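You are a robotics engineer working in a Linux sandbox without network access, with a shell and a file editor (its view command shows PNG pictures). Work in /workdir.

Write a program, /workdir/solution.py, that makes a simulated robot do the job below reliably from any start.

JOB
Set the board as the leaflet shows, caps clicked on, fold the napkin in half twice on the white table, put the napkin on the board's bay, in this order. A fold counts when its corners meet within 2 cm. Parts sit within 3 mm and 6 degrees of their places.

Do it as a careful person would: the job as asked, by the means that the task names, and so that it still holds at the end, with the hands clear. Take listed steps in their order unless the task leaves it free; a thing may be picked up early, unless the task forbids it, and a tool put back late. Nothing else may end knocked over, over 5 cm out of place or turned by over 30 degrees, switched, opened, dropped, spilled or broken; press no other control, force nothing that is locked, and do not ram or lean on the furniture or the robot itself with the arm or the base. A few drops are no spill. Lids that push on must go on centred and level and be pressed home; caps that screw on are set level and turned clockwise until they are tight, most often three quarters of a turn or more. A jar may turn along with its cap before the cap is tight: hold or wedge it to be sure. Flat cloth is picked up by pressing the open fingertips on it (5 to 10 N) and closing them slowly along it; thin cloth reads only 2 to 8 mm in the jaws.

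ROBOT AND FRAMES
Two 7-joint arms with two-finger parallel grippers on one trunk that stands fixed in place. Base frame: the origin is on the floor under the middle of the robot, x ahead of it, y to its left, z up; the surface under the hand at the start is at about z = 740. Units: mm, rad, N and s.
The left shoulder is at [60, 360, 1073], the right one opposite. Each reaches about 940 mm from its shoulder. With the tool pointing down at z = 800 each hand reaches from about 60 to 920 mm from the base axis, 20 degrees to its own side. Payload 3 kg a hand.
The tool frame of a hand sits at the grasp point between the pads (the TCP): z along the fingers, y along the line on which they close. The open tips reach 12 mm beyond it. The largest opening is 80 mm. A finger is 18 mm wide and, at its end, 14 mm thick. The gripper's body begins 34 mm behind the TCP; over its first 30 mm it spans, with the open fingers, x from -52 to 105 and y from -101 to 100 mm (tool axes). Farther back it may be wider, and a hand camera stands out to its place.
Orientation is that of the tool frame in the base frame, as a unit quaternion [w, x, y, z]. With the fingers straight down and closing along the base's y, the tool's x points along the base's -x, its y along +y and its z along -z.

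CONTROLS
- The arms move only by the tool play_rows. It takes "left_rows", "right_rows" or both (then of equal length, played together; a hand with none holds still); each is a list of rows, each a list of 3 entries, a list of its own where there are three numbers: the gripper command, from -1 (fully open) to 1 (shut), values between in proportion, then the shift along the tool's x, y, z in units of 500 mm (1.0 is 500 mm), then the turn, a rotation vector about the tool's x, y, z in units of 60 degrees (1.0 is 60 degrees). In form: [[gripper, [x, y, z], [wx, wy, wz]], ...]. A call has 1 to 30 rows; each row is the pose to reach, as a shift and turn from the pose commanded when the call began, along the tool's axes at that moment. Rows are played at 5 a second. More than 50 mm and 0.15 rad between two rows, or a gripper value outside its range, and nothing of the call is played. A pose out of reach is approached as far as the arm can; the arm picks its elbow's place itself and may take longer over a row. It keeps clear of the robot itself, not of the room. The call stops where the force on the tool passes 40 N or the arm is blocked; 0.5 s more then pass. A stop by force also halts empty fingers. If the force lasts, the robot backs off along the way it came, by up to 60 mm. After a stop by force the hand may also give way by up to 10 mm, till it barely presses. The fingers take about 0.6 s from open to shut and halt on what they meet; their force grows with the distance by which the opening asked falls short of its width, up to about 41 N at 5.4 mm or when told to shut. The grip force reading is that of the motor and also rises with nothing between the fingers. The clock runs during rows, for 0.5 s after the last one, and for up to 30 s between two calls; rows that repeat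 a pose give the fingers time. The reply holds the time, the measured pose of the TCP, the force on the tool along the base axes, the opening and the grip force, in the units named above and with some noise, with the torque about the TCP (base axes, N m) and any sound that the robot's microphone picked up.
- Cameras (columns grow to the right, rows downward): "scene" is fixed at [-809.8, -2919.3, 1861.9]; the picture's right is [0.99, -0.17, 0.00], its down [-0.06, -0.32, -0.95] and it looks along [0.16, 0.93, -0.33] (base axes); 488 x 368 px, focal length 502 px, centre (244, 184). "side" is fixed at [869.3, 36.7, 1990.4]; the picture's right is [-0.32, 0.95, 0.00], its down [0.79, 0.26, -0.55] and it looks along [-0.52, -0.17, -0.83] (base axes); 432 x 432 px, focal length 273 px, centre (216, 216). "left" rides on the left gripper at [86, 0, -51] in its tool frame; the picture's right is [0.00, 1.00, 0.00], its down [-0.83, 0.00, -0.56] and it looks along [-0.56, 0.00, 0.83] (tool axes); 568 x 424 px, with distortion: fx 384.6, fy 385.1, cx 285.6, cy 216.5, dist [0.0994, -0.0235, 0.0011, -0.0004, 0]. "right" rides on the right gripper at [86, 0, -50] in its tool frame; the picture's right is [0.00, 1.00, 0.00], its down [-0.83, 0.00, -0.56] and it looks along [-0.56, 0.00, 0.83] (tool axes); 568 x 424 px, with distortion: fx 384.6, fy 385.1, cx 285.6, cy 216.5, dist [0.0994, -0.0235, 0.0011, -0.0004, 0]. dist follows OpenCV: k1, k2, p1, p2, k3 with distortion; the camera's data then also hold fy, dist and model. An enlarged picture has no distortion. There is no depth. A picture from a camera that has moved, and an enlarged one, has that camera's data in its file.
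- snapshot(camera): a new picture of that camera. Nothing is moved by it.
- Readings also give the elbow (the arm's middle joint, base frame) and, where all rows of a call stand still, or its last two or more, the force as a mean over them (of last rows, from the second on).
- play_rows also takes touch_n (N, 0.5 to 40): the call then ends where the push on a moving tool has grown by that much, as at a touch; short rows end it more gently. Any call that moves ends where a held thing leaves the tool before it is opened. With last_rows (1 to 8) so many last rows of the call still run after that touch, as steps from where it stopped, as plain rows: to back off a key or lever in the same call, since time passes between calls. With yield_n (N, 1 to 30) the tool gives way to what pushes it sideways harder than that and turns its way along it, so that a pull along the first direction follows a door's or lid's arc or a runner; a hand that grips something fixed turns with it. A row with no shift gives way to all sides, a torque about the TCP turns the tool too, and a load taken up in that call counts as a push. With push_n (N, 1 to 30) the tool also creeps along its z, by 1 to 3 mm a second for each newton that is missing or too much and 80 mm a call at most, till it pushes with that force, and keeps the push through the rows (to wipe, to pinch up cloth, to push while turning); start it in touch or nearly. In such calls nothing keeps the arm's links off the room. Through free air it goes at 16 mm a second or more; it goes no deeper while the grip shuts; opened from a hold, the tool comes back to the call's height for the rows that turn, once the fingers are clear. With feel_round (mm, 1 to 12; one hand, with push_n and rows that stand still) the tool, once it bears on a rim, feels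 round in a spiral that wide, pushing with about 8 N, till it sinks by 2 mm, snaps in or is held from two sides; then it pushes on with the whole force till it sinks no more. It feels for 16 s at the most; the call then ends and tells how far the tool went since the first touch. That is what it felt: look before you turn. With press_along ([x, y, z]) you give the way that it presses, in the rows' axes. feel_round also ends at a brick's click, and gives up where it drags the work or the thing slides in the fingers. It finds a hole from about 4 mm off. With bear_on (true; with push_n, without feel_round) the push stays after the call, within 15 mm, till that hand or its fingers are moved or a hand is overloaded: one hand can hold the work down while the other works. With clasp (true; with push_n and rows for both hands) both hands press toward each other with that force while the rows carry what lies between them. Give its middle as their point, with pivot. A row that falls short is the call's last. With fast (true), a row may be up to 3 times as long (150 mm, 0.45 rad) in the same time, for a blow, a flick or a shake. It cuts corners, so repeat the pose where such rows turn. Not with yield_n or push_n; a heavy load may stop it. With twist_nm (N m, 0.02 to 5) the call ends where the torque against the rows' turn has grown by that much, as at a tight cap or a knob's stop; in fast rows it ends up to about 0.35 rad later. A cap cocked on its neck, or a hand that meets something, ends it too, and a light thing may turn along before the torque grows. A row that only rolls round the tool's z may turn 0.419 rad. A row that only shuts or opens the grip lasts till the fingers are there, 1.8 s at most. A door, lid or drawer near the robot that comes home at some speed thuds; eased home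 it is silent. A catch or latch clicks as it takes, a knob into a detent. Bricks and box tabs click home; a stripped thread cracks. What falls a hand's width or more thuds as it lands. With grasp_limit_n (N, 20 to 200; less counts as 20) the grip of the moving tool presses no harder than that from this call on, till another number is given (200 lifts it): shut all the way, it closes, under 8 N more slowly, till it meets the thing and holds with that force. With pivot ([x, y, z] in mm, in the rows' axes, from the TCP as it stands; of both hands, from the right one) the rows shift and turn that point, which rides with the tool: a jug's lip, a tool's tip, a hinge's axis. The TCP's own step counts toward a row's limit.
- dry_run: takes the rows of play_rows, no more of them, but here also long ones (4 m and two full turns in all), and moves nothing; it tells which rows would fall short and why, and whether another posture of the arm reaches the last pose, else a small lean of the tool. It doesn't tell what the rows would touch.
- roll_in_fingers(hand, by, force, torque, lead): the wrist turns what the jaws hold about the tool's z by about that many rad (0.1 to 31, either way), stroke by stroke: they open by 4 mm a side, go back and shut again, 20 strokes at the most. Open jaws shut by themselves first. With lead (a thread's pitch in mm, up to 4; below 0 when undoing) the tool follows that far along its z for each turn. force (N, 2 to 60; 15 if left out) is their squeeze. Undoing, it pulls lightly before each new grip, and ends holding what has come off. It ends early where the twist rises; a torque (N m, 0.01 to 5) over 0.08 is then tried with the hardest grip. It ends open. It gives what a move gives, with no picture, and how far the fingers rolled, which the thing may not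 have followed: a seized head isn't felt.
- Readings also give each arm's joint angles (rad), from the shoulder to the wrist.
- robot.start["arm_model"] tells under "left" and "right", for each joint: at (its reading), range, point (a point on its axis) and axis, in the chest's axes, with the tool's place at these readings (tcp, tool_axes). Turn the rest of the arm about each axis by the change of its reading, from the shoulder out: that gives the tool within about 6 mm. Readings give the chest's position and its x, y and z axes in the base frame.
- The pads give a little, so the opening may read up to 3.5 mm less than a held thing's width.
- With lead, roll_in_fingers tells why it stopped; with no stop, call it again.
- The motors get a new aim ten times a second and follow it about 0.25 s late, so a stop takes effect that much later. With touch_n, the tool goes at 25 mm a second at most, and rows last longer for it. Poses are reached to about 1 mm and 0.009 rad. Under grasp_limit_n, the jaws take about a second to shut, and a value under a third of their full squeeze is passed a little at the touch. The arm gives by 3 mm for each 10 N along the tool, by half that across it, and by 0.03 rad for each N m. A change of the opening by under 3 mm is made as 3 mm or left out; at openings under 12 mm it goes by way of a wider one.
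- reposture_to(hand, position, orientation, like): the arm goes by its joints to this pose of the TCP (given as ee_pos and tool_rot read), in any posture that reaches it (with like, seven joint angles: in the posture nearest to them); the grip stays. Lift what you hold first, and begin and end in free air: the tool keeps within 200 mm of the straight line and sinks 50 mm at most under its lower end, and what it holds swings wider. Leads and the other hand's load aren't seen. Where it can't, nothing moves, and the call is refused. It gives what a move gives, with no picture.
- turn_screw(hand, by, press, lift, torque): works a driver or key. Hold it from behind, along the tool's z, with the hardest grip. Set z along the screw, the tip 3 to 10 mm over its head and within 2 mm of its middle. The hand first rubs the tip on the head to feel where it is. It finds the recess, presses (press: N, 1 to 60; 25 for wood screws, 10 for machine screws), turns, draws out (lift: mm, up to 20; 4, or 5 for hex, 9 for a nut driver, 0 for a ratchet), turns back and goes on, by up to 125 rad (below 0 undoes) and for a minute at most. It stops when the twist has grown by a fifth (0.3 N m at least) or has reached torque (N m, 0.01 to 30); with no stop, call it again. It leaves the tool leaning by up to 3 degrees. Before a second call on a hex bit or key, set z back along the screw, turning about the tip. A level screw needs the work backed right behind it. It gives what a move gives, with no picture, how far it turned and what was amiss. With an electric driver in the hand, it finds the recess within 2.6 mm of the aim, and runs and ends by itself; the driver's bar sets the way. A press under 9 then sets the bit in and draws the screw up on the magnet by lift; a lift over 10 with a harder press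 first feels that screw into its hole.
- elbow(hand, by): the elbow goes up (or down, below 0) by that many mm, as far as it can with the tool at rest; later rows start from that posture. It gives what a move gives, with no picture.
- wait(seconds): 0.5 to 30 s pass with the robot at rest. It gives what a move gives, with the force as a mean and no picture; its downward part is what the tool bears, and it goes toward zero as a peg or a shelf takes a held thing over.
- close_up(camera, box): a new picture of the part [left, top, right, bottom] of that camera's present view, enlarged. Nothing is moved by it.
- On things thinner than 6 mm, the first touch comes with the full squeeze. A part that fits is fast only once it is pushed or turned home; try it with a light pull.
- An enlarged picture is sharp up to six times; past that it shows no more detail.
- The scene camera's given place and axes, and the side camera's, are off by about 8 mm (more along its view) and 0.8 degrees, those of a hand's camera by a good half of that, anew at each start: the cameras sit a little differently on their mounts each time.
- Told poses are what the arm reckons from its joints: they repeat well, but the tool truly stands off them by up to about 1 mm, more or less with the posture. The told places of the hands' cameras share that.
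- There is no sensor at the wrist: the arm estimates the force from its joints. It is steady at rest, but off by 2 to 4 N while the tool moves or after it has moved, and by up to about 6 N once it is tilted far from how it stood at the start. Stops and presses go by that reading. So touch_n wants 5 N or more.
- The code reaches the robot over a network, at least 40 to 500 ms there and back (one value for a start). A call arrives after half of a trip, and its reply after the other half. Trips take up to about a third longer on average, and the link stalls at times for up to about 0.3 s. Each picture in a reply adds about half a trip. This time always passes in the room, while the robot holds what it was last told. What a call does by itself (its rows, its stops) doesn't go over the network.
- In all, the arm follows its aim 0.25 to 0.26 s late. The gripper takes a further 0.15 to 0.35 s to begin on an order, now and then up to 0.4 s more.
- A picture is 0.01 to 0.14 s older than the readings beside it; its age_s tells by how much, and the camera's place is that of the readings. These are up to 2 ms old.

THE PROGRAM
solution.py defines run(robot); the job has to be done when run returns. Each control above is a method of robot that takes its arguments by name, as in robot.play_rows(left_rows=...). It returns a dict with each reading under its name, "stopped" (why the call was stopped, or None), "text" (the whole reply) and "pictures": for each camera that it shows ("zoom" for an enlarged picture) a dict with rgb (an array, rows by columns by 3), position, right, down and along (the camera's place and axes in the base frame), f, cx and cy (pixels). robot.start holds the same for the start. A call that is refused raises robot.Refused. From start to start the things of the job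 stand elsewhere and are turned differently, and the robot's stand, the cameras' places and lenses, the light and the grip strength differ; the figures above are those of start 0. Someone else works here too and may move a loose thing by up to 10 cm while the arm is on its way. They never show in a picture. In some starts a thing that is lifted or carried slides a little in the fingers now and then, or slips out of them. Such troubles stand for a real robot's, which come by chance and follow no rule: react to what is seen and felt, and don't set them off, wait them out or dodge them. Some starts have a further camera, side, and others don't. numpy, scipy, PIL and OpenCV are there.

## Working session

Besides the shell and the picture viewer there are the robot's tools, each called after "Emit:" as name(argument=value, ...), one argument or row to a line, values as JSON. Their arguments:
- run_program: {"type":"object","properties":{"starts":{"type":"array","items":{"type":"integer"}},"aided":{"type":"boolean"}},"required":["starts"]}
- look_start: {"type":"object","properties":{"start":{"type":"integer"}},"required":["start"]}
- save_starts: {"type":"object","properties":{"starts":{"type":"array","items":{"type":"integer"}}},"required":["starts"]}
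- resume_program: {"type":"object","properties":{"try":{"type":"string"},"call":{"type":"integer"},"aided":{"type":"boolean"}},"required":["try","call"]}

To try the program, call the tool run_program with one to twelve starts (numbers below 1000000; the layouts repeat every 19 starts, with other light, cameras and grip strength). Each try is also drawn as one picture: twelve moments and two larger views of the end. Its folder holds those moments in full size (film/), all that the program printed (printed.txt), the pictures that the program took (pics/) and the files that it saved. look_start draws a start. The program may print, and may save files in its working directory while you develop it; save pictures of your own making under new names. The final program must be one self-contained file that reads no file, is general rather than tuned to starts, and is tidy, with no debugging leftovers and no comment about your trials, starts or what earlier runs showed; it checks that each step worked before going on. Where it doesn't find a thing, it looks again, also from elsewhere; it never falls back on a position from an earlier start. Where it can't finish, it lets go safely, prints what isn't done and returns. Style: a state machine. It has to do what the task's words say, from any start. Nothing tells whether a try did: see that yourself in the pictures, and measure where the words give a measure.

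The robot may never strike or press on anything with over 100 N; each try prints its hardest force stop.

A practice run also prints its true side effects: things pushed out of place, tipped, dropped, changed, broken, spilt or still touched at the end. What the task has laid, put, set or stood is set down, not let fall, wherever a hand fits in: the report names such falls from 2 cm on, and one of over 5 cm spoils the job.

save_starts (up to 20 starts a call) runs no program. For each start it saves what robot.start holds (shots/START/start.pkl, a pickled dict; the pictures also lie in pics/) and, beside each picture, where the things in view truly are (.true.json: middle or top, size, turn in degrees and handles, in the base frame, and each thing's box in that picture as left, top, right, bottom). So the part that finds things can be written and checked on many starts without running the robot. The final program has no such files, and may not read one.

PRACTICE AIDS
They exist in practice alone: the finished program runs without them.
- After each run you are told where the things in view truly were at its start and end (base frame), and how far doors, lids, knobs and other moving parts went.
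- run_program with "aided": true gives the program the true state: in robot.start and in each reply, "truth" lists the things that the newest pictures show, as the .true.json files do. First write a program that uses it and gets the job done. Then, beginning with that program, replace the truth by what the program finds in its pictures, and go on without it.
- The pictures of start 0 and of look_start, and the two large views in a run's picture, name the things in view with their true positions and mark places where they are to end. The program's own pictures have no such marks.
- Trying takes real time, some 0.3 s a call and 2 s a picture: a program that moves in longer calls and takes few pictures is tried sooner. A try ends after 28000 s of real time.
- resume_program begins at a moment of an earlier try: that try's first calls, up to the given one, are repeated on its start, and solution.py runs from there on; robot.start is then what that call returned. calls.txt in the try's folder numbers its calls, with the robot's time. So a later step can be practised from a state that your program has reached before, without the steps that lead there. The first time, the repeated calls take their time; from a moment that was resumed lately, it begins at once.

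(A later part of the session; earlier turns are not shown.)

```bash
cd /workdir; cat src/50_room.py src/60_cloth.py src/70_work.py
```

```text
# ---------------------------------------------------------------- keeping clear

LEAFLET_WIDTH = 420.0
MARGIN = 22.0       # kept on the way; it also covers a part that slides down in the fingers


@dataclass
class Obstacle:
    """An upright oblong with rounded corners; with no size of its own it is a cylinder, with a slope a tent."""
    middle: np.ndarray
    top: float
    half: tuple = (0.0, 0.0)
    angle: float = 0.0
    radius: float = 0.0
    caution: float = 1.0    # the share of the usual margin that is kept from it
    slope: float = 0.0

    def gaps(self, points):
        """How far the points lie beside it, and how far above it."""
        local = abs((points[..., :2] - self.middle[:2]) @ turn("z", self.angle)[:2, :2])
        out = local - self.half
        beside = norm(np.maximum(out, 0)) + np.minimum(out.max(-1), 0) - self.radius
        return beside, points[..., 2] - self.top + self.slope * local[..., 0]

    def distance(self, points):
        beside, above = self.gaps(points)
        return np.maximum(beside, above / np.hypot(1, self.slope)) / self.caution

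    def lift(self, points):
        """How far each point must rise to pass it safely."""
        beside, above = self.gaps(points)
        rise = np.minimum(MARGIN * np.hypot(1, self.slope) - above, self.top + MARGIN - points[..., 2])
        return np.where(beside < MARGIN * self.caution, rise, -np.inf)


def board_obstacles(board):
    blocks = [(0, 0, BAY_FLOOR, BOARD_HALF), (99, 0, BOARD_TOP, (68.5, 105)), (-164, 0, BOARD_TOP, (4, 105)),
              (0, 101, BOARD_TOP, (167, 4)), (0, -101, BOARD_TOP, (167, 4))]
    return [Obstacle(on_board(board, x, y), top, half, board[2], caution=0.5) for x, y, top, half in blocks]


def part_obstacles(part, place):
    """Cylinders that hold a part; if it stands, one for each stretch of it that is wider than all above."""
    if not place.upright:
        points = [place.point(height) for height in np.linspace(0, part.height, 5)]
        return [Obstacle(point, point[2] + part.radius, radius=part.radius) for point in points]
    found, widest = [], 0.0
    for (r0, _), (r1, top) in reversed(list(zip(part.profile, part.profile[1:]))):
        if max(r0, r1) > widest:
            widest = max(r0, r1)
            found.append(Obstacle(place.foot, place.foot[2] + top, radius=widest))
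    return found


def hand_points(opening):
    """Points on the gripper's fingers, body, camera and wrist, in the tool's axes."""
    points = [grid([-9, 0, 9], vec(-1, 1) * (opening / 2 + out), [z])
              for z, thick in ((12, 14), (-5, 14), (-22, 26)) for out in (2, thick)]
    points += [grid([-half, 0, half], span(101, 101 / 8), [z]) for z, half in ((-34, 20), (-60, 26), (-95, 31))]
    points += [grid([-52, -38], [-17, 0, 17], [-42, -78]), grid([74, 91, 108], [-13, 0, 13], [-43, -78]),
               grid([40, 57], [0], [-75]), grid([0], [-95, 95], [-120, -155])]
    points += [55 * level(angle)[None] + vec(0, 0, z) for angle in range(0, 360, 30) for z in (-105, -170, -240)]
    return np.concatenate(points)


def clearance(points, obstacles):
    """The least distance from the obstacles of each set of points (the last axis but one)."""
    return np.min([obstacle.distance(points).min(-1) for obstacle in obstacles], 0)


def carried(points, poses):
    """Points in the tool's axes, at each of the poses."""
    return np.array([pose[:3] + points @ axes_of(pose).T for pose in poses])


def route(hand, start, goal, points, obstacles, slope):
    """Poses that take the hand over the obstacles as low as is safe, climbing no steeper than slope."""
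    routes = []
    for back in (0, 60, 130):
        corners = [shifted(pose, (-back, 0, 0)) for pose in (start, goal)] if back else []
        poses = np.array([start] + in_steps({hand: start}, {hand: corners + [goal]}, 19)[0][hand])
        placed = carried(points, poses)
        least = poses[:, 2] + np.max([obstacle.lift(placed).max(-1) for obstacle in obstacles], 0)
        least[[0, -1]] = np.maximum(least[[0, -1]], (start[2], goal[2]))
        way = np.r_[0, np.cumsum(norm(np.diff(poses[:, :2], axis=0)))]
        poses[:, 2] = (least - slope * abs(way[:, None] - way)).max(1)
        routes.append((poses[:, 2].max() + 0.6 * back + 20 * max(strain(hand, pose, 0) for pose in poses), poses))
    poses = min(routes, key=lambda way: way[0])[1]
    bends = [i for i in range(1, len(poses) - 1) if norm(poses[i - 1] - 2 * poses[i] + poses[i + 1]) > 0.5]
    return [poses[0], *poses[bends], poses[-1], goal]


def coloured_obstacles(views, whites, colour, xs, ys, top, least_area):
    """Low things of one colour lying on the table, each as an oblong."""
    votes, seen = 0.0, 0.0
    for view, white in zip(views, whites):
        mask, valid = view.flat(colour_mask(view, white, colour), xs, ys, (TABLE + top) / 2)
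        votes, seen = votes + mask * valid, seen + valid
    step = xs[1] - xs[0]
    mask = cv2.morphologyEx(np.uint8(votes > 0.6 * seen), cv2.MORPH_OPEN, np.ones((int(16 / step),) * 2))
    obstacles = []
    for outline in cv2.findContours(mask, cv2.RETR_EXTERNAL, cv2.CHAIN_APPROX_NONE)[0]:
        if cv2.contourArea(outline) * step ** 2 > least_area:
            middle, size, angle = cv2.minAreaRect(np.float32(np.c_[xs[outline[:, 0, 1]], ys[outline[:, 0, 0]]]))
            obstacles.append(Obstacle(vec(*middle), top, tuple(vec(*size) / 2), angle))
    return obstacles


def leaflet_foot(views, board):
    """The middle and heading of the long dark line on which the leaflet stands behind the board, or None."""
    step = 2.0
    xs, ys = board[0] + np.arange(100, 560, step), board[1] + span(460, step)
    votes, seen = 0.0, 0.0
    for view in views:
        shade = np.log(cv2.GaussianBlur(view.rgb.mean(2), (0, 0), 0.7) + 10)
        lines = cv2.morphologyEx(shade, cv2.MORPH_BLACKHAT, np.ones((7, 7)))
        lines, valid = view.flat(cv2.dilate(np.tanh(5 * lines), np.ones((3, 3))), xs, ys, TABLE + 1)
        votes, seen = votes + lines * valid, seen + valid
    lines = np.float32(votes / np.maximum(seen, 1))
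    angles, aheads, asides = span(16, 0.5), np.arange(BOARD_HALF[0] + 10, 440, step), span(440, step)
    local = grid(aheads, asides).reshape(len(aheads), len(asides), 2)
    places = np.array([board[:2] + local @ turn("z", angle)[:2, :2].T for angle in angles])
    cells = (places - vec(xs[0], ys[0])) / step
    scores = np.array([cv2.blur(sample(lines, cell[..., ::-1]), (int(LEAFLET_WIDTH / step) + 1, 1)) for cell in cells])
    scores[:, 6:] -= scores[:, :-6].copy()
    scores[:, :6] = scores[:, :, abs(asides - 50) > 120] = 0
    by_distance = scores.max((0, 2))
    if by_distance.max() < 0.15:
        return None
    nearest = int(np.argmax(by_distance > 0.75 * by_distance.max()))
    k, i, j = np.unravel_index(scores[:, nearest:nearest + 4].argmax(), scores[:, nearest:nearest + 4].shape)
    return vec(*places[k, nearest + i, j], angles[k])


def leaflet_obstacle(foot, spare):
    """A leaflet is a tent that leans back from its foot."""
    middle = vec(*foot[:2], 0) + 96 * level(foot[2])
    return Obstacle(middle, TABLE + 275, (100, LEAFLET_WIDTH / 2 + spare), foot[2], slope=2.75)


# ---------------------------------------------------------------- the napkin

NAPKIN = 261.0
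HANG = 103.5                # how far the napkin hangs below fingers that hold its middle
LANE = -74.0                # the line across the board along which it is drawn into the bay
TIPS_DOWN = TABLE + 13      # height of the grasp point with the fingertips on flat cloth
PLEAT_TRIES = [(48, 3.3), (52, 3.3), (46, 3.3), (50, 4.6)]      # opening to start from, thickest pleat to accept


@dataclass
class Outline:
    """The napkin's border as seen from above, and the least oblong round it."""
    border: np.ndarray
    middle: np.ndarray
    angle: float
    size: np.ndarray
    area: float = 0.0
    whole: bool = False

    def point(self, x, y, z=TABLE):
        """A point given in the oblong's axes."""
        return vec(*self.middle[:2], z) + turn("z", self.angle) @ vec(x, y, 0)

    def corner(self, direction):
        """The corner that points in a direction, counted from the oblong's x axis."""
        outward = level(self.angle + direction)
        depth = self.border @ outward[:2]
        return vec(*self.border[depth > depth.max() - 1].mean(0), TABLE) + 1.5 * outward

    def fits(self, size, tolerance):
        return bool((abs(self.size - size) < tolerance).all() and self.area > 0.8 * self.size.prod())


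def napkin_outline(views, white, near, z, angle):
    """The outline of the red cloth near a point, with the oblong's axes nearest to that angle; or None."""
    xs, ys = near[0] + span(330, 1), near[1] + span(400, 1)
    red, seen = 0.0, 0.0
    for view in views:
        mask, valid = view.flat(colour_mask(view, white, "red"), xs, ys, z)
        red, seen = red + mask * valid, seen + valid
    mask = cv2.morphologyEx(np.uint8(red > 0.55 * seen), cv2.MORPH_OPEN, np.ones((3, 3)))
    mask = cv2.morphologyEx(mask, cv2.MORPH_CLOSE, np.ones((5, 5)))
    borders = cv2.findContours(mask, cv2.RETR_EXTERNAL, cv2.CHAIN_APPROX_NONE)[0]
    cells = max(borders, key=cv2.contourArea, default=None)
    if cells is None or cv2.contourArea(cells) < 3000:
        return None
    rows, columns = cells[:, 0, 1], cells[:, 0, 0]
    whole = bool(cv2.erode(np.uint8(seen > 0), np.ones((7, 7)), borderValue=0)[rows, columns].all())
    border = np.c_[xs[rows], ys[columns]]
    angle += (cv2.minAreaRect(np.float32(border))[2] - angle + 45) % 90 - 45
    axes = turn("z", angle)[:2, :2]
    low, high = (border @ axes).min(0), (border @ axes).max(0)
    return Outline(border, vec(*axes @ (low + high) / 2, TABLE), angle, high - low + 1, cv2.contourArea(cells), whole)


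def lies_as_seen(view, white, outline):
    """Whether a close picture shows the napkin within the outline that was found before."""
    points = outline.middle + grid(span(220, 3), span(220, 3), [3])
    depth = np.array([cv2.pointPolygonTest(np.float32(outline.border[::8]), tuple(p[:2]), True) for p in points])
    pixels = view.project(points)
    telling = view.shows(pixels) & (abs(depth) > 7) & (abs(depth) < 25)
    red = sample(colour_mask(view, white, "red"), pixels[telling]) > 0.5
    return bool(np.sum(red != (depth[telling] > 0)) <= 0.25 * len(red))


# ---------------------------------------------------------------- the workplace

class Workplace:
    """What is known of the table, and the states that find it out. A state returns the next state."""

    def __init__(self, robot):
        self.arms = Arms(robot)
        self.mounts = {hand: np.zeros(7) for hand in HANDS}
        self.whites = {}
        self.board = None
        self.surveyed = False
        self.overviews = []     # the hands and their views from which the things on the table are found
        self.fixed = []         # what stands about and is no part of the job
        self.places = {}        # where each part is known to be
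        self.lost = {}          # where each missing part was last
        self.home = []          # the parts that are in their places
        self.napkin = None
        self.tries = Counter()

    def seat_of(self, part):
        """Where the part belongs."""
        if not part.host:
            return Place(on_board(self.board, *RECESSES[part.name][:2], part.seat_z), UP)
        foot = self.seat_of(PARTS[part.host]).foot
        if part.host in self.home:
            foot = foot + (self.places[part.host].foot - foot) * (1.0 if part.click_force else 0.5)
        return Place(vec(*foot[:2], part.seat_z), UP)

    def obstacles(self, without=None, seated=()):
        """All that is in the way, or will be once some more parts are seated."""
        found = [Obstacle(vec(0, 0), TABLE, radius=5000, caution=0.5)] + self.fixed
        if self.board is not None:
            found += board_obstacles(self.board)
        if self.napkin:
            found.append(Obstacle(self.napkin.middle, TABLE + 35, self.napkin.size / 2, self.napkin.angle))
        for name, place in (self.places | {part.name: self.seat_of(part) for part in seated}).items():
            if name != without:
                found += part_obstacles(PARTS[name], place)
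        return found + [Obstacle(point, BOARD_TOP + PARTS[name].height, radius=130)
                        for name, point in self.lost.items() if name != without and name not in self.places]

    def park(self, hand):
        arms, goal = self.arms, PARKED[hand]
        if norm(arms.pose(hand)[:2] - goal[:2]) > 30:
            way = route(hand, arms.pose(hand), goal, hand_points(OPEN), self.obstacles(), 0)
            way = [within_reach(hand, pose) for pose in way]
            if arms.twist(hand) < 1.4 or arms.can_follow(hand, way):
                arms.move(hand, *way)
            else:
                heights = [at_height(arms.pose(hand), z) for z in np.arange(goal[2], TABLE + 190, -25)]
                arms.move(hand, next((pose for pose in heights if arms.can_follow(hand, [pose])), heights[-1]))
                arms.untwist(hand, goal)
        if arms.twist(hand) > 0.7:
            arms.untwist(hand, goal)

    def make_room(self, hand):
        """Get the other hand out of the way, and this arm out of a twisted posture."""
        self.park(other(hand))
        if self.arms.twist(hand) > 1.4:
            self.park(hand)

    def travel(self, hand, goal):
        """Take the empty hand up as far as need be, across, and down to the goal."""
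        self.make_room(hand)
        self.arms.openings[hand] = OPEN
        way = route(hand, self.arms.pose(hand), goal, hand_points(OPEN), self.obstacles(), 0)
        self.arms.move(hand, *[within_reach(hand, pose) for pose in way + [goal]])

    def view(self, hand):
        return View(self.arms.picture(hand), self.mounts[hand])

    def look_from(self, hand, pose):
        self.travel(hand, pose)
        self.arms.settle(hand)
        return self.view(hand)

    def look(self, hand, point, height, yaw=0.0, tilt=-25):
        """A picture of a point of the table from that height, with the nearest tilt that the arm can reach."""
        poses = [camera_pose(vec(*point[:2], TABLE), height, yaw, angle) for angle in range(-25, 26, 5)]
        return self.look_from(hand, min(poses, key=lambda pose: strain(hand, pose, 30) + abs(pose[4] - tilt) / 100))

    def find_board(self):
        arms = self.arms
        for hand in HANDS:
            arms.move(hand, at_height(arms.pose(hand), max(arms.pose(hand)[2], 1060)))
        arms.follow({hand: [at_height(PARKED[hand], 1080)] for hand in HANDS})
        self.overviews = []
        for points in ([(450, -150), (690, -100)], [(450, 200), (690, 200)], [(450, -450), (690, -450)]):
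            for point in points:
                self.overviews.append((nearer_hand(point), self.look(nearer_hand(point), point, 440)))
            views = [view for _, view in self.overviews]
            rough, score = search_board(views)
            if score > 0.35 and fit_mount(views[-2:], rough)[2] > 0.5:
                self.board = rough
                return self.calibrate
        raise Failed("the board is not to be seen")

    def calibrate(self):
        """Find how each hand's camera sits, from pictures of the board taken from all round."""
        for hand, side in (("left", 1), ("right", -1)):
            middle = on_board(self.board, -30, 40 * side, TABLE + 190)
            views = [self.look(hand, on_board(self.board, -60, 30 * side), 380)]
            for angle in (-130, -40, 50):
                views.append(self.look_from(hand, pose_of(middle, arm_heading(hand, middle) + side * angle)))
            views.append(self.look(hand, on_board(self.board, 70, 0), 290))
            board, mount, share = fit_mount(views, self.board)
            if share < 0.55:
                raise Failed(f"the {hand} camera does not agree with the board")
            self.board, self.mounts[hand] = board, mount
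            self.whites[hand] = table_colour(views, board)
            self.overviews += [(hand, view) for view in views]
        for hand, view in self.overviews:
            view.remount(self.mounts[hand])
        return self.survey

    def search_area(self):
        return self.board[0] + np.arange(-230, 400, 1.5), self.board[1] + np.arange(-255, 640, 1.5)

    def survey(self):
        """Find the loose parts and what else stands on the table."""
        hands, views = [], []
        for name in self.home:
            self.places[name] = self.seat_of(PARTS[name])
        rounds = [[("right", -70, -120), ("right", 160, -120), ("right", 190, 60),
                   ("left", 180, 220), ("left", 160, 440), ("left", -70, 320)],
                  [("left", 60, 330), ("left", 280, 330), ("left", -100, 500), ("left", 250, 560),
                   ("right", 40, -220), ("right", 280, -200), ("right", -160, -220)]]
        for stops, height in zip(rounds, (420, 370)):
            for hand, x, y in stops:
                hands.append(hand)
                views.append(self.look(hand, on_board(self.board, x, y), height))
                self.overviews.append((hand, views[-1]))
            if all([self.spot(part) for part in PARTS.values() if part.name not in self.home]):
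                break
        whites = [self.whites[hand] for hand in hands]
        xs, ys = self.search_area()
        foot, spare = leaflet_foot(views, self.board), 6
        if foot is None:
            farthest = [p.foot[0] + 45 for p in self.places.values() if abs(p.foot[1] - self.board[1] - 25) < 200]
            foot, spare = vec(max([self.board[0] + 200, *farthest]), self.board[1] + 55, 0), 55
        bottles = Obstacle(on_board(self.board, 0, -800), TABLE + 108, (600, 490), self.board[2])
        neighbour = leaflet_obstacle(vec(*on_board(self.board, 295, -520)[:2], 0), 5)
        self.fixed = [leaflet_obstacle(foot, spare), neighbour, bottles]
        self.fixed += coloured_obstacles(views, whites, "green", xs, ys, TABLE + 35, 3000)
        self.fixed += coloured_obstacles(views, whites, "black", xs[xs > self.board[0] - 190],
                                         ys[ys > self.board[1] + 110], TABLE + 12, 2000)
        self.surveyed = True
        return self.choose

    def spot(self, part):
        """Note where a loose part stands: where a picture shows its colours and most pictures its contour."""
        hints, found = [], []
        for hand, view in self.overviews:
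            if view.eye[2] > TABLE + 330:
                hints += [(score, foot) for score, foot in sightings(view, self.whites[hand], part, *self.search_area())
                          if (abs(in_board_axes(self.board, foot)) > BOARD_HALF + 5).any()
                          and not self.taken(view, part, Place(foot, UP))]
        for score, foot in sorted(hints, key=lambda hint: -hint[0]):
            if len(found) < 8 and all(norm(foot - known) > 8 for _, known in found):
                ends = np.array([foot, foot + part.height * UP])
                fits = sorted((fit_place(view, part, foot, reach=3.6, finest=0.6)[1] for _, view in self.overviews
                               if view.shows(view.project(ends)).all()), reverse=True)
                found.append((np.sqrt(score) * np.mean(fits[:max(2, int(0.6 * len(fits)))] or 0), foot))
        score, foot = max(found, key=lambda guess: guess[0], default=(0, None))
        if score > (0.1 if part.clear else 0.18):
            self.places[part.name] = Place(foot, UP)
        return part.name in self.places

    def taken(self, view, part, place):
        """Whether what shows at that place is the atomiser's gilt top rather than the cap."""
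        if part.name != "cap" or "atomiser" not in self.places:
            return False
        top = self.places["atomiser"].point(68)
        return norm(view.project(place.point(part.height / 2)) - view.project(top)) < 16 * view.scale(top)

    def lose(self, part, near):
        self.places.pop(part.name, None)
        self.lost[part.name] = near
```

```bash
cd /workdir; sed -n 1,290p src/75_setting.py
```

```text
# ---------------------------------------------------------------- setting the board

RETRY_OFFSETS = [(0, 0), (0, 0), (-1.3, 0), (1.3, 0), (0, 1.3), (0, -1.3)]     # ahead of the hand, and to its left


@dataclass
class Plan:
    """How one hand takes a part and where it sets it down."""
    hand: str
    pick: np.ndarray
    put: np.ndarray
    goal: Place
    final: bool
    cost: float


def tilt_for(held, axis, yaw):
    """The tilt of the hand at which what it holds has that axis."""
    return (np.degrees(np.arctan2(-held.axis[0], -held.axis[2]) - np.arctan2(axis @ level(yaw), axis[2])) + 180) % 360 - 180


def tips_depth(tilt):
    """How far the fingertips reach below the grasp point."""
    return 12 * np.cos(np.radians(tilt)) + 9 * abs(np.sin(np.radians(tilt)))


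def in_tool_axes(place, pose):
    return Place((place.foot - pose[:3]) @ axes_of(pose), place.axis @ axes_of(pose))


def in_base_axes(held, pose):
    return Place(pose[:3] + axes_of(pose) @ held.foot, axes_of(pose) @ held.axis)


def pose_for(held, goal, yaw):
    """The pose of the hand that brings what it holds to the goal."""
    pose = pose_of(goal.foot, yaw, tilt_for(held, goal.axis, yaw))
    return shifted(pose, -axes_of(pose) @ held.foot)


class Setting(Workplace):
    """The states that put the parts in their places."""

    def __init__(self, robot):
        super().__init__(robot)
        self.part = None
        self.plan = None
        self.origin = None      # where the part was taken from
        self.gripped = None     # the place of the part in the tool's axes as it was taken
        self.held = None        # the same as it is now
        self.doubtful = {"stopper", "cap"}      # parts of which it is not sure which way up they are
        self.guesses = []       # where the search has already thought to see the missing part
        self.trust = 0.0        # the evidence for the way in which the cap is taken to point

    def search(self):
        """Look closely for a missing part, standing or lying: first where it was last, then all over."""
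        part = self.part
        spots = [on_board(self.board, x, y) for x in (150, -80) for y in (-170, 40, 250, 460)]
        if part.name in self.lost:
            last = self.lost[part.name]
            spots = [last] + sorted(spots, key=lambda spot: norm(spot[:2] - last[:2]))
        others = [obstacle for name, place in self.places.items() for obstacle in part_obstacles(PARTS[name], place)]
        for near in spots:
            hand = nearer_hand(near)
            views = [self.look(hand, near, 330, arm_heading(hand, near) + angle, -10) for angle in (-35, 35)]
            found = []
            for score, place in scan(views, self.whites[hand], part, self.board, near, 140):
                middle = place.point(part.height / 2)
                score -= 0.06 * sum(norm(middle - guess) < 20 for guess in self.guesses)
                score -= 0.08 * (norm(place.foot - self.seat_of(part).foot) < 15)       # its empty seat looks alike
                free = all(obstacle.gaps(middle)[0] > 5 for obstacle in others)
                if free and not any(self.taken(view, part, place) for view in views):
                    found.append((score, place))
            score, place = max(found, key=lambda guess: guess[0], default=(0, None))
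            if score > (0.17 if part.clear else 0.21):
                self.guesses.append(place.point(part.height / 2))
                self.note = (score, place.point(part.height / 2), place.axis)
                self.places[part.name] = place
                return self.examine
        self.guesses = []
        raise Failed(f"the {part.name} is nowhere to be seen")

    def examine(self):
        """Look at a part closely from two sides, to tell whether it stands, lies or is upside down."""
        part, believed = self.part, self.places[self.part.name]
        middle = believed.point(part.height / 2)
        options = []
        for hand in HANDS:
            poses = [camera_pose(middle, 140 + part.height - tilt, yaw, tilt)
                     for yaw in free_yaws(hand, middle)[::2] for tilt in (5, 15, 25)]
            poses = self.ranked(hand, poses, OPEN, self.obstacles(), apart=65)
            options.append((sum(cost - 100 for cost, _ in poses), hand, [pose for _, pose in poses]))
        _, hand, poses = min(options, key=lambda option: option[0])
        self.doubtful.discard(part.name)
        self.trust = 0.0
        if poses:
            views = [self.look_from(hand, pose) for pose in poses]
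            found = scan(views, self.whites[hand], part, self.board, middle, 12 + part.height / 2)
            self.note = tuple(x for score, place in found[:3] for x in (score, place.point(part.height / 2), place.axis))
            if not found or found[0][0] < (0.17 if part.clear else 0.2):
                self.lose(part, self.lost.get(part.name, middle))
                raise Failed(f"the {part.name} is not where it was seen")
            self.places[part.name] = max(found, key=lambda guess: guess[0] + 0.025 * guess[1].axis @ believed.axis)[1]
        return self.choose

    def pick_pose(self, part, yaw, tilt):
        """The pose in which the fingers hold the part where it is; they close across a leaning one."""
        place = self.places[part.name]
        if abs(place.axis[2]) < 0.99:
            yaw += (heading(place.axis) - yaw + 90) % 180 - 90
        point = place.point(part.grip_height if place.axis[2] > -0.9 else part.height / 3)
        return pose_of(vec(*point[:2], max(point[2], ground(self.board, point) + tips_depth(tilt) + 2.5)), yaw, tilt)

    def ranked(self, hand, poses, opening, obstacles, apart=50):
        """Of poses to come straight down to, the best few that differ, with their costs."""
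        if not poses:
            return []
        gaps = clearance(carried(hand_points(opening), poses), obstacles)
        costs = np.maximum(0, 16 - gaps) ** 2 / 6
        for i, pose in enumerate(poses):
            costs[i] += abs(pose[3] - arm_heading(hand, pose)) / 15
            costs[i] += max(strain(hand, shifted(pose, z * UP), 30) for z in (0, 100)) / 3
        best = []
        for i in np.argsort(costs):
            if gaps[i] > 2.5 and strain(hand, poses[i], 0) == 0 and all(abs(poses[i][3] - p[3]) > apart for _, p in best):
                best.append((costs[i], poses[i]))
        return best[:2]

    def picks(self, hand, part, obstacles):
        """The ways in which a hand can take a part, with their costs."""
        place = self.places[part.name]
        yaws = free_yaws(hand, place.foot)
        for tilt in (0, 7, 14, 21, 27, 34, -10, -20, -30, -39) if place.upright else range(-60, 31, 5):
            poses = [self.pick_pose(part, yaw, tilt) for yaw in (yaws if abs(place.axis[2]) >= 0.99 else yaws[::9])]
            poses = [pose for pose in poses if yaws[0] <= pose[3] <= yaws[-1]]
            yield from self.ranked(hand, poses, min(OPEN, part.grip_width + 16), obstacles)

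    def effort(self, part, seated=()):
        """About what it costs to take a part, once some others are seated."""
        obstacles, least = self.obstacles(part.name, seated), np.inf
        for cost, _ in (pick for hand in HANDS for pick in self.picks(hand, part, obstacles)):
            least = min(least, cost)
            if least < 20:
                break
        return least

    def waiting(self):
        return [part for part in PARTS.values() if part.name not in self.home]

    def next_part(self):
        """The next part of the leaflet; but first one that is missing, or that the others are about to shut in."""
        waiting = self.waiting()
        missing = [part for part in waiting if part.name not in self.places]
        if missing:
            return missing[0]
        for i, part in enumerate(waiting):
            later = self.effort(part, waiting[:i])
            if later > 30 and self.effort(part) < later - 10:
                return part
        return waiting[0]

    def free_spots(self):
        """Spots in the bay where the part can be set aside."""
        spots = [on_board(self.board, x, y, BAY_FLOOR) for x, y in BAY_SPOTS]
        others = [place.foot for name, place in self.places.items() if name != self.part.name]
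        return [spot for spot in spots if all(norm((spot - foot)[:2]) > 65 for foot in others)][:2]

    def goals(self):
        """Where the part may be put, as (point, lean of its axis, cost, whether that is its place).

        A part that has to be turned over need not be brought quite upright: its weight does the rest.
        """
        part, place = self.part, self.places[self.part.name]
        spots = self.free_spots()
        here = place.point(part.height / 2)
        here = vec(*here[:2], ground(self.board, here))
        goals = [(self.seat_of(part).foot, 0, 0, True)] * (part is self.waiting()[0])
        if place.upright:
            return goals + [(spot, 0, 22, False) for spot in spots if here[2] != BAY_FLOOR]
        for point, cost in ((here, 20), (spots[0], 25)):
            goals += [(point, lean, cost + abs(lean), False) for lean in part.steady * span(1, 0.25)]
        lying = [(spots[0], 90)] + [(here, 80)] * (max(part.slants) > 10)
        return goals + [(point, sign * lean, cost + lean - 90, False)
                        for point, cost in lying for sign in (-1, 1) for lean in (90, 100, 105, 110)]

    def put_pose(self, held, point, lean, yaw):
        """The pose that holds the part on a point with that lean; a lying part may have to drop a little."""
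        rest = self.part.resting(turn("z", yaw) @ turn("y", lean) @ UP)
        pose = pose_for(held, Place(point + rest.foot, rest.axis), yaw)
        return at_height(pose, max(pose[2], point[2] + tips_depth(pose[4]) + 4)) if abs(lean) >= 90 else pose

    def plans(self, hand):
        part, place = self.part, self.places[self.part.name]
        obstacles, goals = self.obstacles(without=part.name), self.goals()
        for pick_cost, pick in self.picks(hand, part, obstacles):
            held = in_tool_axes(place, pick)
            for point, lean, extra, final in goals:
                slant = self.put_pose(held, point, lean, 0)[4]
                if not (-40 < slant < 28 if final else -62 < slant < 36):
                    continue
                yaws = free_yaws(hand, point)[::1 if final else 3]
                puts = [self.put_pose(held, point, lean, yaw) for yaw in yaws]
                for cost, put in self.ranked(hand, puts, part.grip_width + 10, obstacles):
                    cost += pick_cost + extra + (0.3 if final or place.upright else 0.05) * abs(slant)
                    yield Plan(hand, pick, put, in_base_axes(held, put), final, cost)

    def feasible(self, plan):
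        self.make_room(plan.hand)
        over_pick, over_put = shifted(plan.pick, 80 * UP), shifted(plan.put, (self.part.depth + 30) * UP)
        return self.arms.can_follow(plan.hand, [over_pick, plan.pick, over_pick, over_put, plan.put])

    def choose(self):
        """Take the next part and plan which hand moves it, and how."""
        if not self.surveyed:
            return self.find_board
        if not self.waiting():
            return self.check_board
        self.part = self.next_part()
        if self.part.name not in self.places:
            return self.search
        if self.part.name in self.doubtful:
            return self.examine
        self.tries[self.part.name] += 1
        if self.tries[self.part.name] > 12:
            return self.finish
        plans = sorted((plan for hand in HANDS for plan in self.plans(hand)), key=lambda plan: plan.cost)
        self.plan = next(filter(self.feasible, plans[:25]), None)
        return self.approach if self.plan else self.fetch

    def rough_plans(self, hand):
        """Plans, each with an opening, to take a lying part any way round and lay it in the bay."""
        part, place = self.part, self.places[self.part.name]
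        middle, spot = place.point(part.height / 2), self.free_spots()[0]
        floor = float(ground(self.board, middle))
        obstacles = self.obstacles(without=part.name)
        for yaw in free_yaws(hand, middle)[::2]:
            along = abs(place.axis @ level(yaw + 90))
            opening = part.height * along + 2 * part.radius * np.sqrt(1 - along ** 2) + 9
            picks = [pose_of(vec(*middle[:2], max(middle[2], floor + tips_depth(tilt) + 2.5)), yaw, tilt)
                     for tilt in (0, 12, 24, -12, -24, -36) if opening < OPEN]
            for cost, pick in self.ranked(hand, picks, opening, obstacles):
                puts = [pose_of(spot + (pick[2] - floor) * UP, angle, pick[4]) for angle in free_yaws(hand, spot)[::3]]
                for more, put in self.ranked(hand, puts, OPEN, obstacles)[:1]:
                    goal = in_base_axes(in_tool_axes(place, pick), put)
                    yield Plan(hand, pick, put, goal, False, cost + more + opening / 2), opening

    def fetch(self):
        """Bring an awkwardly lying part to the bay, where there is room to take it properly."""
        part, arms = self.part, self.arms
        place = self.places[part.name]
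        plans = [] if place.upright else [plan for hand in HANDS for plan in self.rough_plans(hand)]
        self.plan, opening = next((plan for plan in sorted(plans, key=lambda plan: plan[0].cost)[:25]
                                   if self.feasible(plan[0])), (None, None))
        if self.plan is None:
            raise Failed(f"no hand gets at the {part.name}")
        hand, pick, put = self.plan.hand, self.plan.pick, self.plan.put
        self.travel(hand, shifted(pick, (2 * part.radius + 20) * UP))
        arms.grip(hand, opening, opening)
        self.lose(part, place.foot)
        if arms.move(hand, pick, step=5, touch_n=8):
            raise Failed(f"the {part.name} is not between the fingers")
        arms.grip(hand, 0, 0, grasp_limit_n=28)
        if arms.width(hand) < 4:
            raise Failed(f"the fingers missed the {part.name}")
        self.held, self.origin = in_tool_axes(place, pick), None
        way = route(hand, pick, shifted(put, 22 * UP), self.bulk(), self.obstacles(without=part.name), 0.8)
        arms.move(hand, *way, step=15)
        arms.move(hand, shifted(put, -2 * UP), step=3, touch_n=6)
        return self.release

    def refresh(self, part, view, reach):
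        """Measure a part's place again; returns whether it is still about there."""
        place = self.places[part.name]
        if abs(place.axis[2]) > 0.99:
            foot, score = fit_place(view, part, place.foot, place.axis, reach)
            axis = place.axis
        else:
            foot, axis, score = fit_pose([view], part, place.foot, place.axis, np.diag([reach, reach, 1]) / 3,
                                         [6 * UP], place.point(part.height / 2))
        self.note = (foot - place.foot, score)
        there = score > part.least_match * (0.5 if part.clear and not place.upright else 1)
        if there:
            self.places[part.name] = Place(foot, axis)
        return there

    def approach(self):
        """Hover over the part and see whether it is still there."""
        part, hand = self.part, self.plan.hand
        place = self.places[part.name]
        top = max(place.foot[2], place.point(part.height)[2])
```

```bash
cd /workdir; sed -n 291,530p src/75_setting.py
```

```text
        hover = at_height(self.plan.pick, max(top + 70, self.plan.pick[2] + 85))
        view = self.look_from(hand, pose_of(hover[:3], hover[3], max(hover[4], 0)))
        if not self.refresh(part, view, 9.0):
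            self.lose(part, place.foot)
            raise Failed(f"the {part.name} is not where it was seen")
        place = self.places[part.name]
        if part.name == "cap":
            self.trust += right_way_round(view, part, place)
            if self.trust < 0:
                self.trust = -self.trust
                self.places[part.name] = Place(place.point(part.height), -place.axis)
                return self.choose
        self.lost.pop(part.name, None)
        self.travel(hand, hover)
        return self.grasp

    def grasp(self):
        part, hand, arms = self.part, self.plan.hand, self.arms
        pick = self.pick_pose(part, *self.plan.pick[3:5])
        arms.openings[hand] = min(OPEN, part.grip_width + 16)
        arms.move(hand, shifted(pick, 42 * UP), shifted(pick, 42 * UP), step=25)
        place = self.places[part.name]
        there = self.refresh(part, self.view(hand), 3.0)
        pick = self.pick_pose(part, *pick[3:5])
        if not there or arms.move(hand, pick, step=5, touch_n=8):
            self.lose(part, place.foot)
            raise Failed(f"the {part.name} is not under the fingers")
        arms.grip(hand, 0, 0, grasp_limit_n=28)
        self.origin = self.places.pop(part.name)
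        held = in_tool_axes(self.origin, arms.pose(hand))
        self.held = self.gripped = Place(held.foot * vec(1, 0, 1), unit(held.axis * vec(1, 0, 1)))
        if abs(arms.width(hand) + 1.5 - part.grip_width) > 5:
            raise Dropped(f"the fingers missed the {part.name}")
        return self.carry

    def depth(self):
        return self.part.depth if self.plan.final else 0.0

    def over_goal(self, height):
        goal = self.seat_of(self.part) if self.plan.final else self.plan.goal
        return shifted(pose_for(self.held, goal, self.plan.put[3]), height * UP)

    def move_held(self, *poses, **options):
        hand = self.plan.hand
        touched = self.arms.move(hand, *poses, **options)
        if self.arms.width(hand) < self.part.grip_width - 8:
            raise Dropped("it slipped out of the fingers")
        return touched

    def bulk(self):
        """Points on the hand and on the part that it holds, in the tool's axes."""
        ends = [self.held.point(height) + circle(self.held.axis, self.part.radius) for height in (0, self.part.height)]
        return np.concatenate([hand_points(self.arms.width(self.plan.hand)), *ends])

    def carry(self):
        """Carry the part low and gently, so that little can happen to it."""
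        hand, self.tries["seat"] = self.plan.hand, 0
        way = route(hand, self.arms.pose(hand), self.over_goal(self.depth() + 22), self.bulk(), self.obstacles(), 0.8)
        self.move_held(way[0], step=8)
        self.move_held(*way[1:], way[-1], step=20)
        return self.align

    def align(self):
        """Over the seat: measure it, and how the part lies in the fingers, in one picture."""
        part, hand = self.part, self.plan.hand
        self.arms.settle(hand)
        view, now = self.view(hand), self.arms.pose(hand)
        board, _, share = fit_board([view], self.board, reaches=(4, 2, 1))
        if share < 0.4 and self.plan.final and not part.host:
            board, _, share = fit_board([view], self.board)
            if share < 0.3:
                self.surveyed = False
                raise Failed("the board is not where it was")
        self.note = (board - self.board, share)
        if share > 0.4 and self.plan.final:
            self.board = board
        if part.host and self.plan.final:
            note = self.note
            self.refresh(PARTS[part.host], view, 3.0)
            self.note = note + self.note
        self.measure_hold(view, now)
        return self.set_down

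    def measure_hold(self, view, now):
        """Find how far the part has slid down in the fingers, then how it is shifted and turned in them."""
        part, place = self.part, in_base_axes(self.gripped, now)
        drop = np.argmax([fit_place(view, part, place.foot - drop * UP, place.axis, 1.5, 0.25)[1] - 0.05 * (drop > 0)
                          for drop in range(24)])
        side, foot = axes_of(now)[:, 1], place.foot - drop * UP
        ahead = np.cross(side, UP)
        firm, loose = (fit_pose([view], part, foot, place.axis, [along * ahead, 0.8 * side, along * UP],
                                [swing * side, 0.6 * ahead], now[:3]) for along, swing in ((0.25, 0.15), (2, 4)))
        margin = 0.0 if drop > 4 or self.tries["seat"] % 2 else 0.12
        foot, axis, score = loose if loose[2] > firm[2] + margin else firm
        self.note += ('drop', drop, 'firm', (firm[0] - place.foot) @ np.c_[ahead, side, UP], firm[2], 'loose', (loose[0] - place.foot) @ np.c_[ahead, side, UP], np.degrees((loose[1] - place.axis) @ ahead), loose[2])
        if score < 0.12:
            raise Failed(f"the {part.name} has turned in the fingers")
        self.held = in_tool_axes(Place(foot, axis), now)

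    def aim(self, height, offset):
        """Come down in short steps to a height over the goal, evening out the arm's errors; tells of a touch."""
        hand = self.plan.hand
        for above, gain in ((12, 1.0), (6, 0.6), (0, 0.5), (0, 0.5), (0, 0.5)):
            now, goal = self.arms.pose(hand), shifted(self.over_goal(height + above), offset)
            miss = in_base_axes(self.held, goal).foot - in_base_axes(self.held, now).foot
            if norm(miss[:2]) < 0.4 and abs(miss[2]) < 1.5:
                break
            target = goal if gain == 1 else shifted(now, miss * vec(gain, gain, 1))
            if self.move_held(target, target, step=10, touch_n=7):
                return True
        return False

    def set_down(self):
        """Lower the part till it touches; if it has not sunk into its seat, lift it and aim again."""
        part, hand, arms = self.part, self.plan.hand, self.arms
        tries, depth = self.tries["seat"], self.depth()
        offset = turn("z", self.plan.put[3]) @ vec(*RETRY_OFFSETS[tries], 0)
        clicks = arms.clicks
        touched = self.aim(depth + 3, offset)
        if depth > 25 and not touched:
            touched = self.aim(4, offset)
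        if not touched:
            now = arms.pose(hand)
            slide = max(0.0, (in_base_axes(self.gripped, now).foot - in_base_axes(self.held, now).foot)[2])
            self.move_held(at_height(now, self.over_goal(-3 - slide)[2]), step=2, touch_n=5.5)
        self.note = ((arms.pose(hand) - self.over_goal(0))[:3],)
        self.tries["clicked"] = arms.clicks - clicks
        if not self.plan.final or self.has_sunk():
            return self.release
        self.tries["seat"] += 1
        self.move_held(at_height(arms.pose(hand), self.over_goal(depth + 22)[2]), step=6)
        if self.tries["seat"] < len(RETRY_OFFSETS):
            return self.align
        raise Failed(f"the {part.name} does not go into its place")

    def has_sunk(self):
        """Whether the part has touched down in its seat. If the hand is too high, it is on the rim or has slid."""
        part, hand = self.part, self.plan.hand
        now = self.arms.pose(hand)
        short = in_base_axes(self.gripped, now).foot[2] - part.seat_z
        if short < 5:
            return True
        view, place = self.view(hand), in_base_axes(self.held, now)
        inside, on_rim, *elsewhere = (fit_place(view, part, vec(*place.foot[:2], part.seat_z + z), place.axis, 2.4)[1]
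                                      for z in (0, min(part.depth, short), *np.arange(short, 4, -2)))
        self.note += ('short', short, inside, on_rim, elsewhere)
        return inside > max(on_rim + 0.04, 0.85 * max(elsewhere), 0.2)

    def let_go(self, hand, rise):
        self.arms.grip(hand, *[min(OPEN, self.arms.width(hand) + 12)] * 2)
        self.held = None
        self.arms.shift(hand, rise * UP, step=10)

    def release(self):
        part, hand = self.part, self.plan.hand
        place = self.places[part.name] = self.seat_of(part) if self.plan.final else self.plan.goal
        self.lost.pop(part.name, None)
        self.guesses = []
        self.let_go(hand, 42)
        if place.axis[2] > 0.999:
            return self.inspect
        self.doubtful.add(part.name)
        return self.choose

    def inspect(self):
        """See that the part has stayed where it was put."""
        part, hand = self.part, self.plan.hand
        meant = self.places[part.name]
        self.arms.openings[hand] = OPEN
        self.arms.shift(hand, 35 * UP)
        self.arms.settle(hand)
        if not self.refresh(part, self.view(hand), 6.0):
            self.lose(part, meant.foot)
            raise Failed(f"the {part.name} did not stay where it was put")
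        miss = norm(self.places[part.name].foot - meant.foot)
        if not self.plan.final or miss > (1.5 if part.name == "carafe" and self.tries[part.name] < 3 else 2.8):
            return self.choose
        if part.click_force and not self.tries["clicked"]:
            return self.press
        self.home.append(part.name)
        return self.choose

    def press(self):
        """Press the stopper or the cap with the shut fingers till it clicks."""
        part, arms = self.part, self.arms
        tips = self.places[part.name].point(part.height + 12.5)
        options = [(cost + 5 * (hand != self.plan.hand), hand, pose) for hand in HANDS for cost, pose in self.ranked(
            hand, [pose_of(tips, yaw) for yaw in free_yaws(hand, tips)], 0, self.obstacles(without=part.name))]
        if not options:
            raise Failed(f"no hand can press the {part.name}")
        _, hand, pose = min(options, key=lambda option: option[0])
        self.plan.hand, clicks = hand, arms.clicks
        self.travel(hand, shifted(pose, 45 * UP))
        arms.grip(hand, 0, 0)
        arms.move(hand, shifted(pose, 8 * UP), step=10)
        arms.move(hand, shifted(pose, -2 * UP), step=2, touch_n=5.5)
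        for force in (part.click_force, part.click_force + 4, 34):
            arms.grip(hand, *[0] * 10, push_n=force)
            if arms.clicks > clicks:
                break
        arms.shift(hand, (0.55 * force + 30) * UP, step=8)
        if arms.clicks == clicks:
            raise Failed(f"the {part.name} did not click")
        self.tries["clicked"] = 1
        return self.inspect

    def check_board(self):
        """See from above that all parts still stand in their places."""
        middle = on_board(self.board, 95, 0)
        views = [self.look("right", middle, 340, arm_heading("right", middle) + angle) for angle in (-20, 20)]
        hosts = [part.host for part in PARTS.values() if part.click_force]
        self.note = ()
        for part in PARTS.values():
            seat = self.places[part.name].foot
            fits = [fit_place(view, part, seat, reach=5.0) for view in views]
            self.note += (part.name, [[norm(foot - seat), score] for foot, score in fits])
            if part.name not in hosts and not any(norm(foot - seat) < 3.5 and score > 0.2 for foot, score in fits):
                self.home.remove(part.name)
                self.lose(part, seat)
                raise Failed(f"the {part.name} has left its place")
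        return self.finish if "napkin" in self.home else self.look_at_napkin

    def put_back(self):
        """Get rid of a part that the fingers still hold: where it came from, or else straight down."""
        plan, arms = self.plan, self.arms
        if self.origin and plan.goal is not self.origin:
            self.plan = Plan(plan.hand, plan.pick, plan.pick, self.origin, False, 0)
            return self.carry
        self.origin = None
        arms.move(plan.hand, at_height(arms.pose(plan.hand), TABLE + 14), step=5, touch_n=6)
        self.lose(self.part, in_base_axes(self.held, arms.pose(plan.hand)).foot)
        self.let_go(plan.hand, 60)
        return self.choose
```

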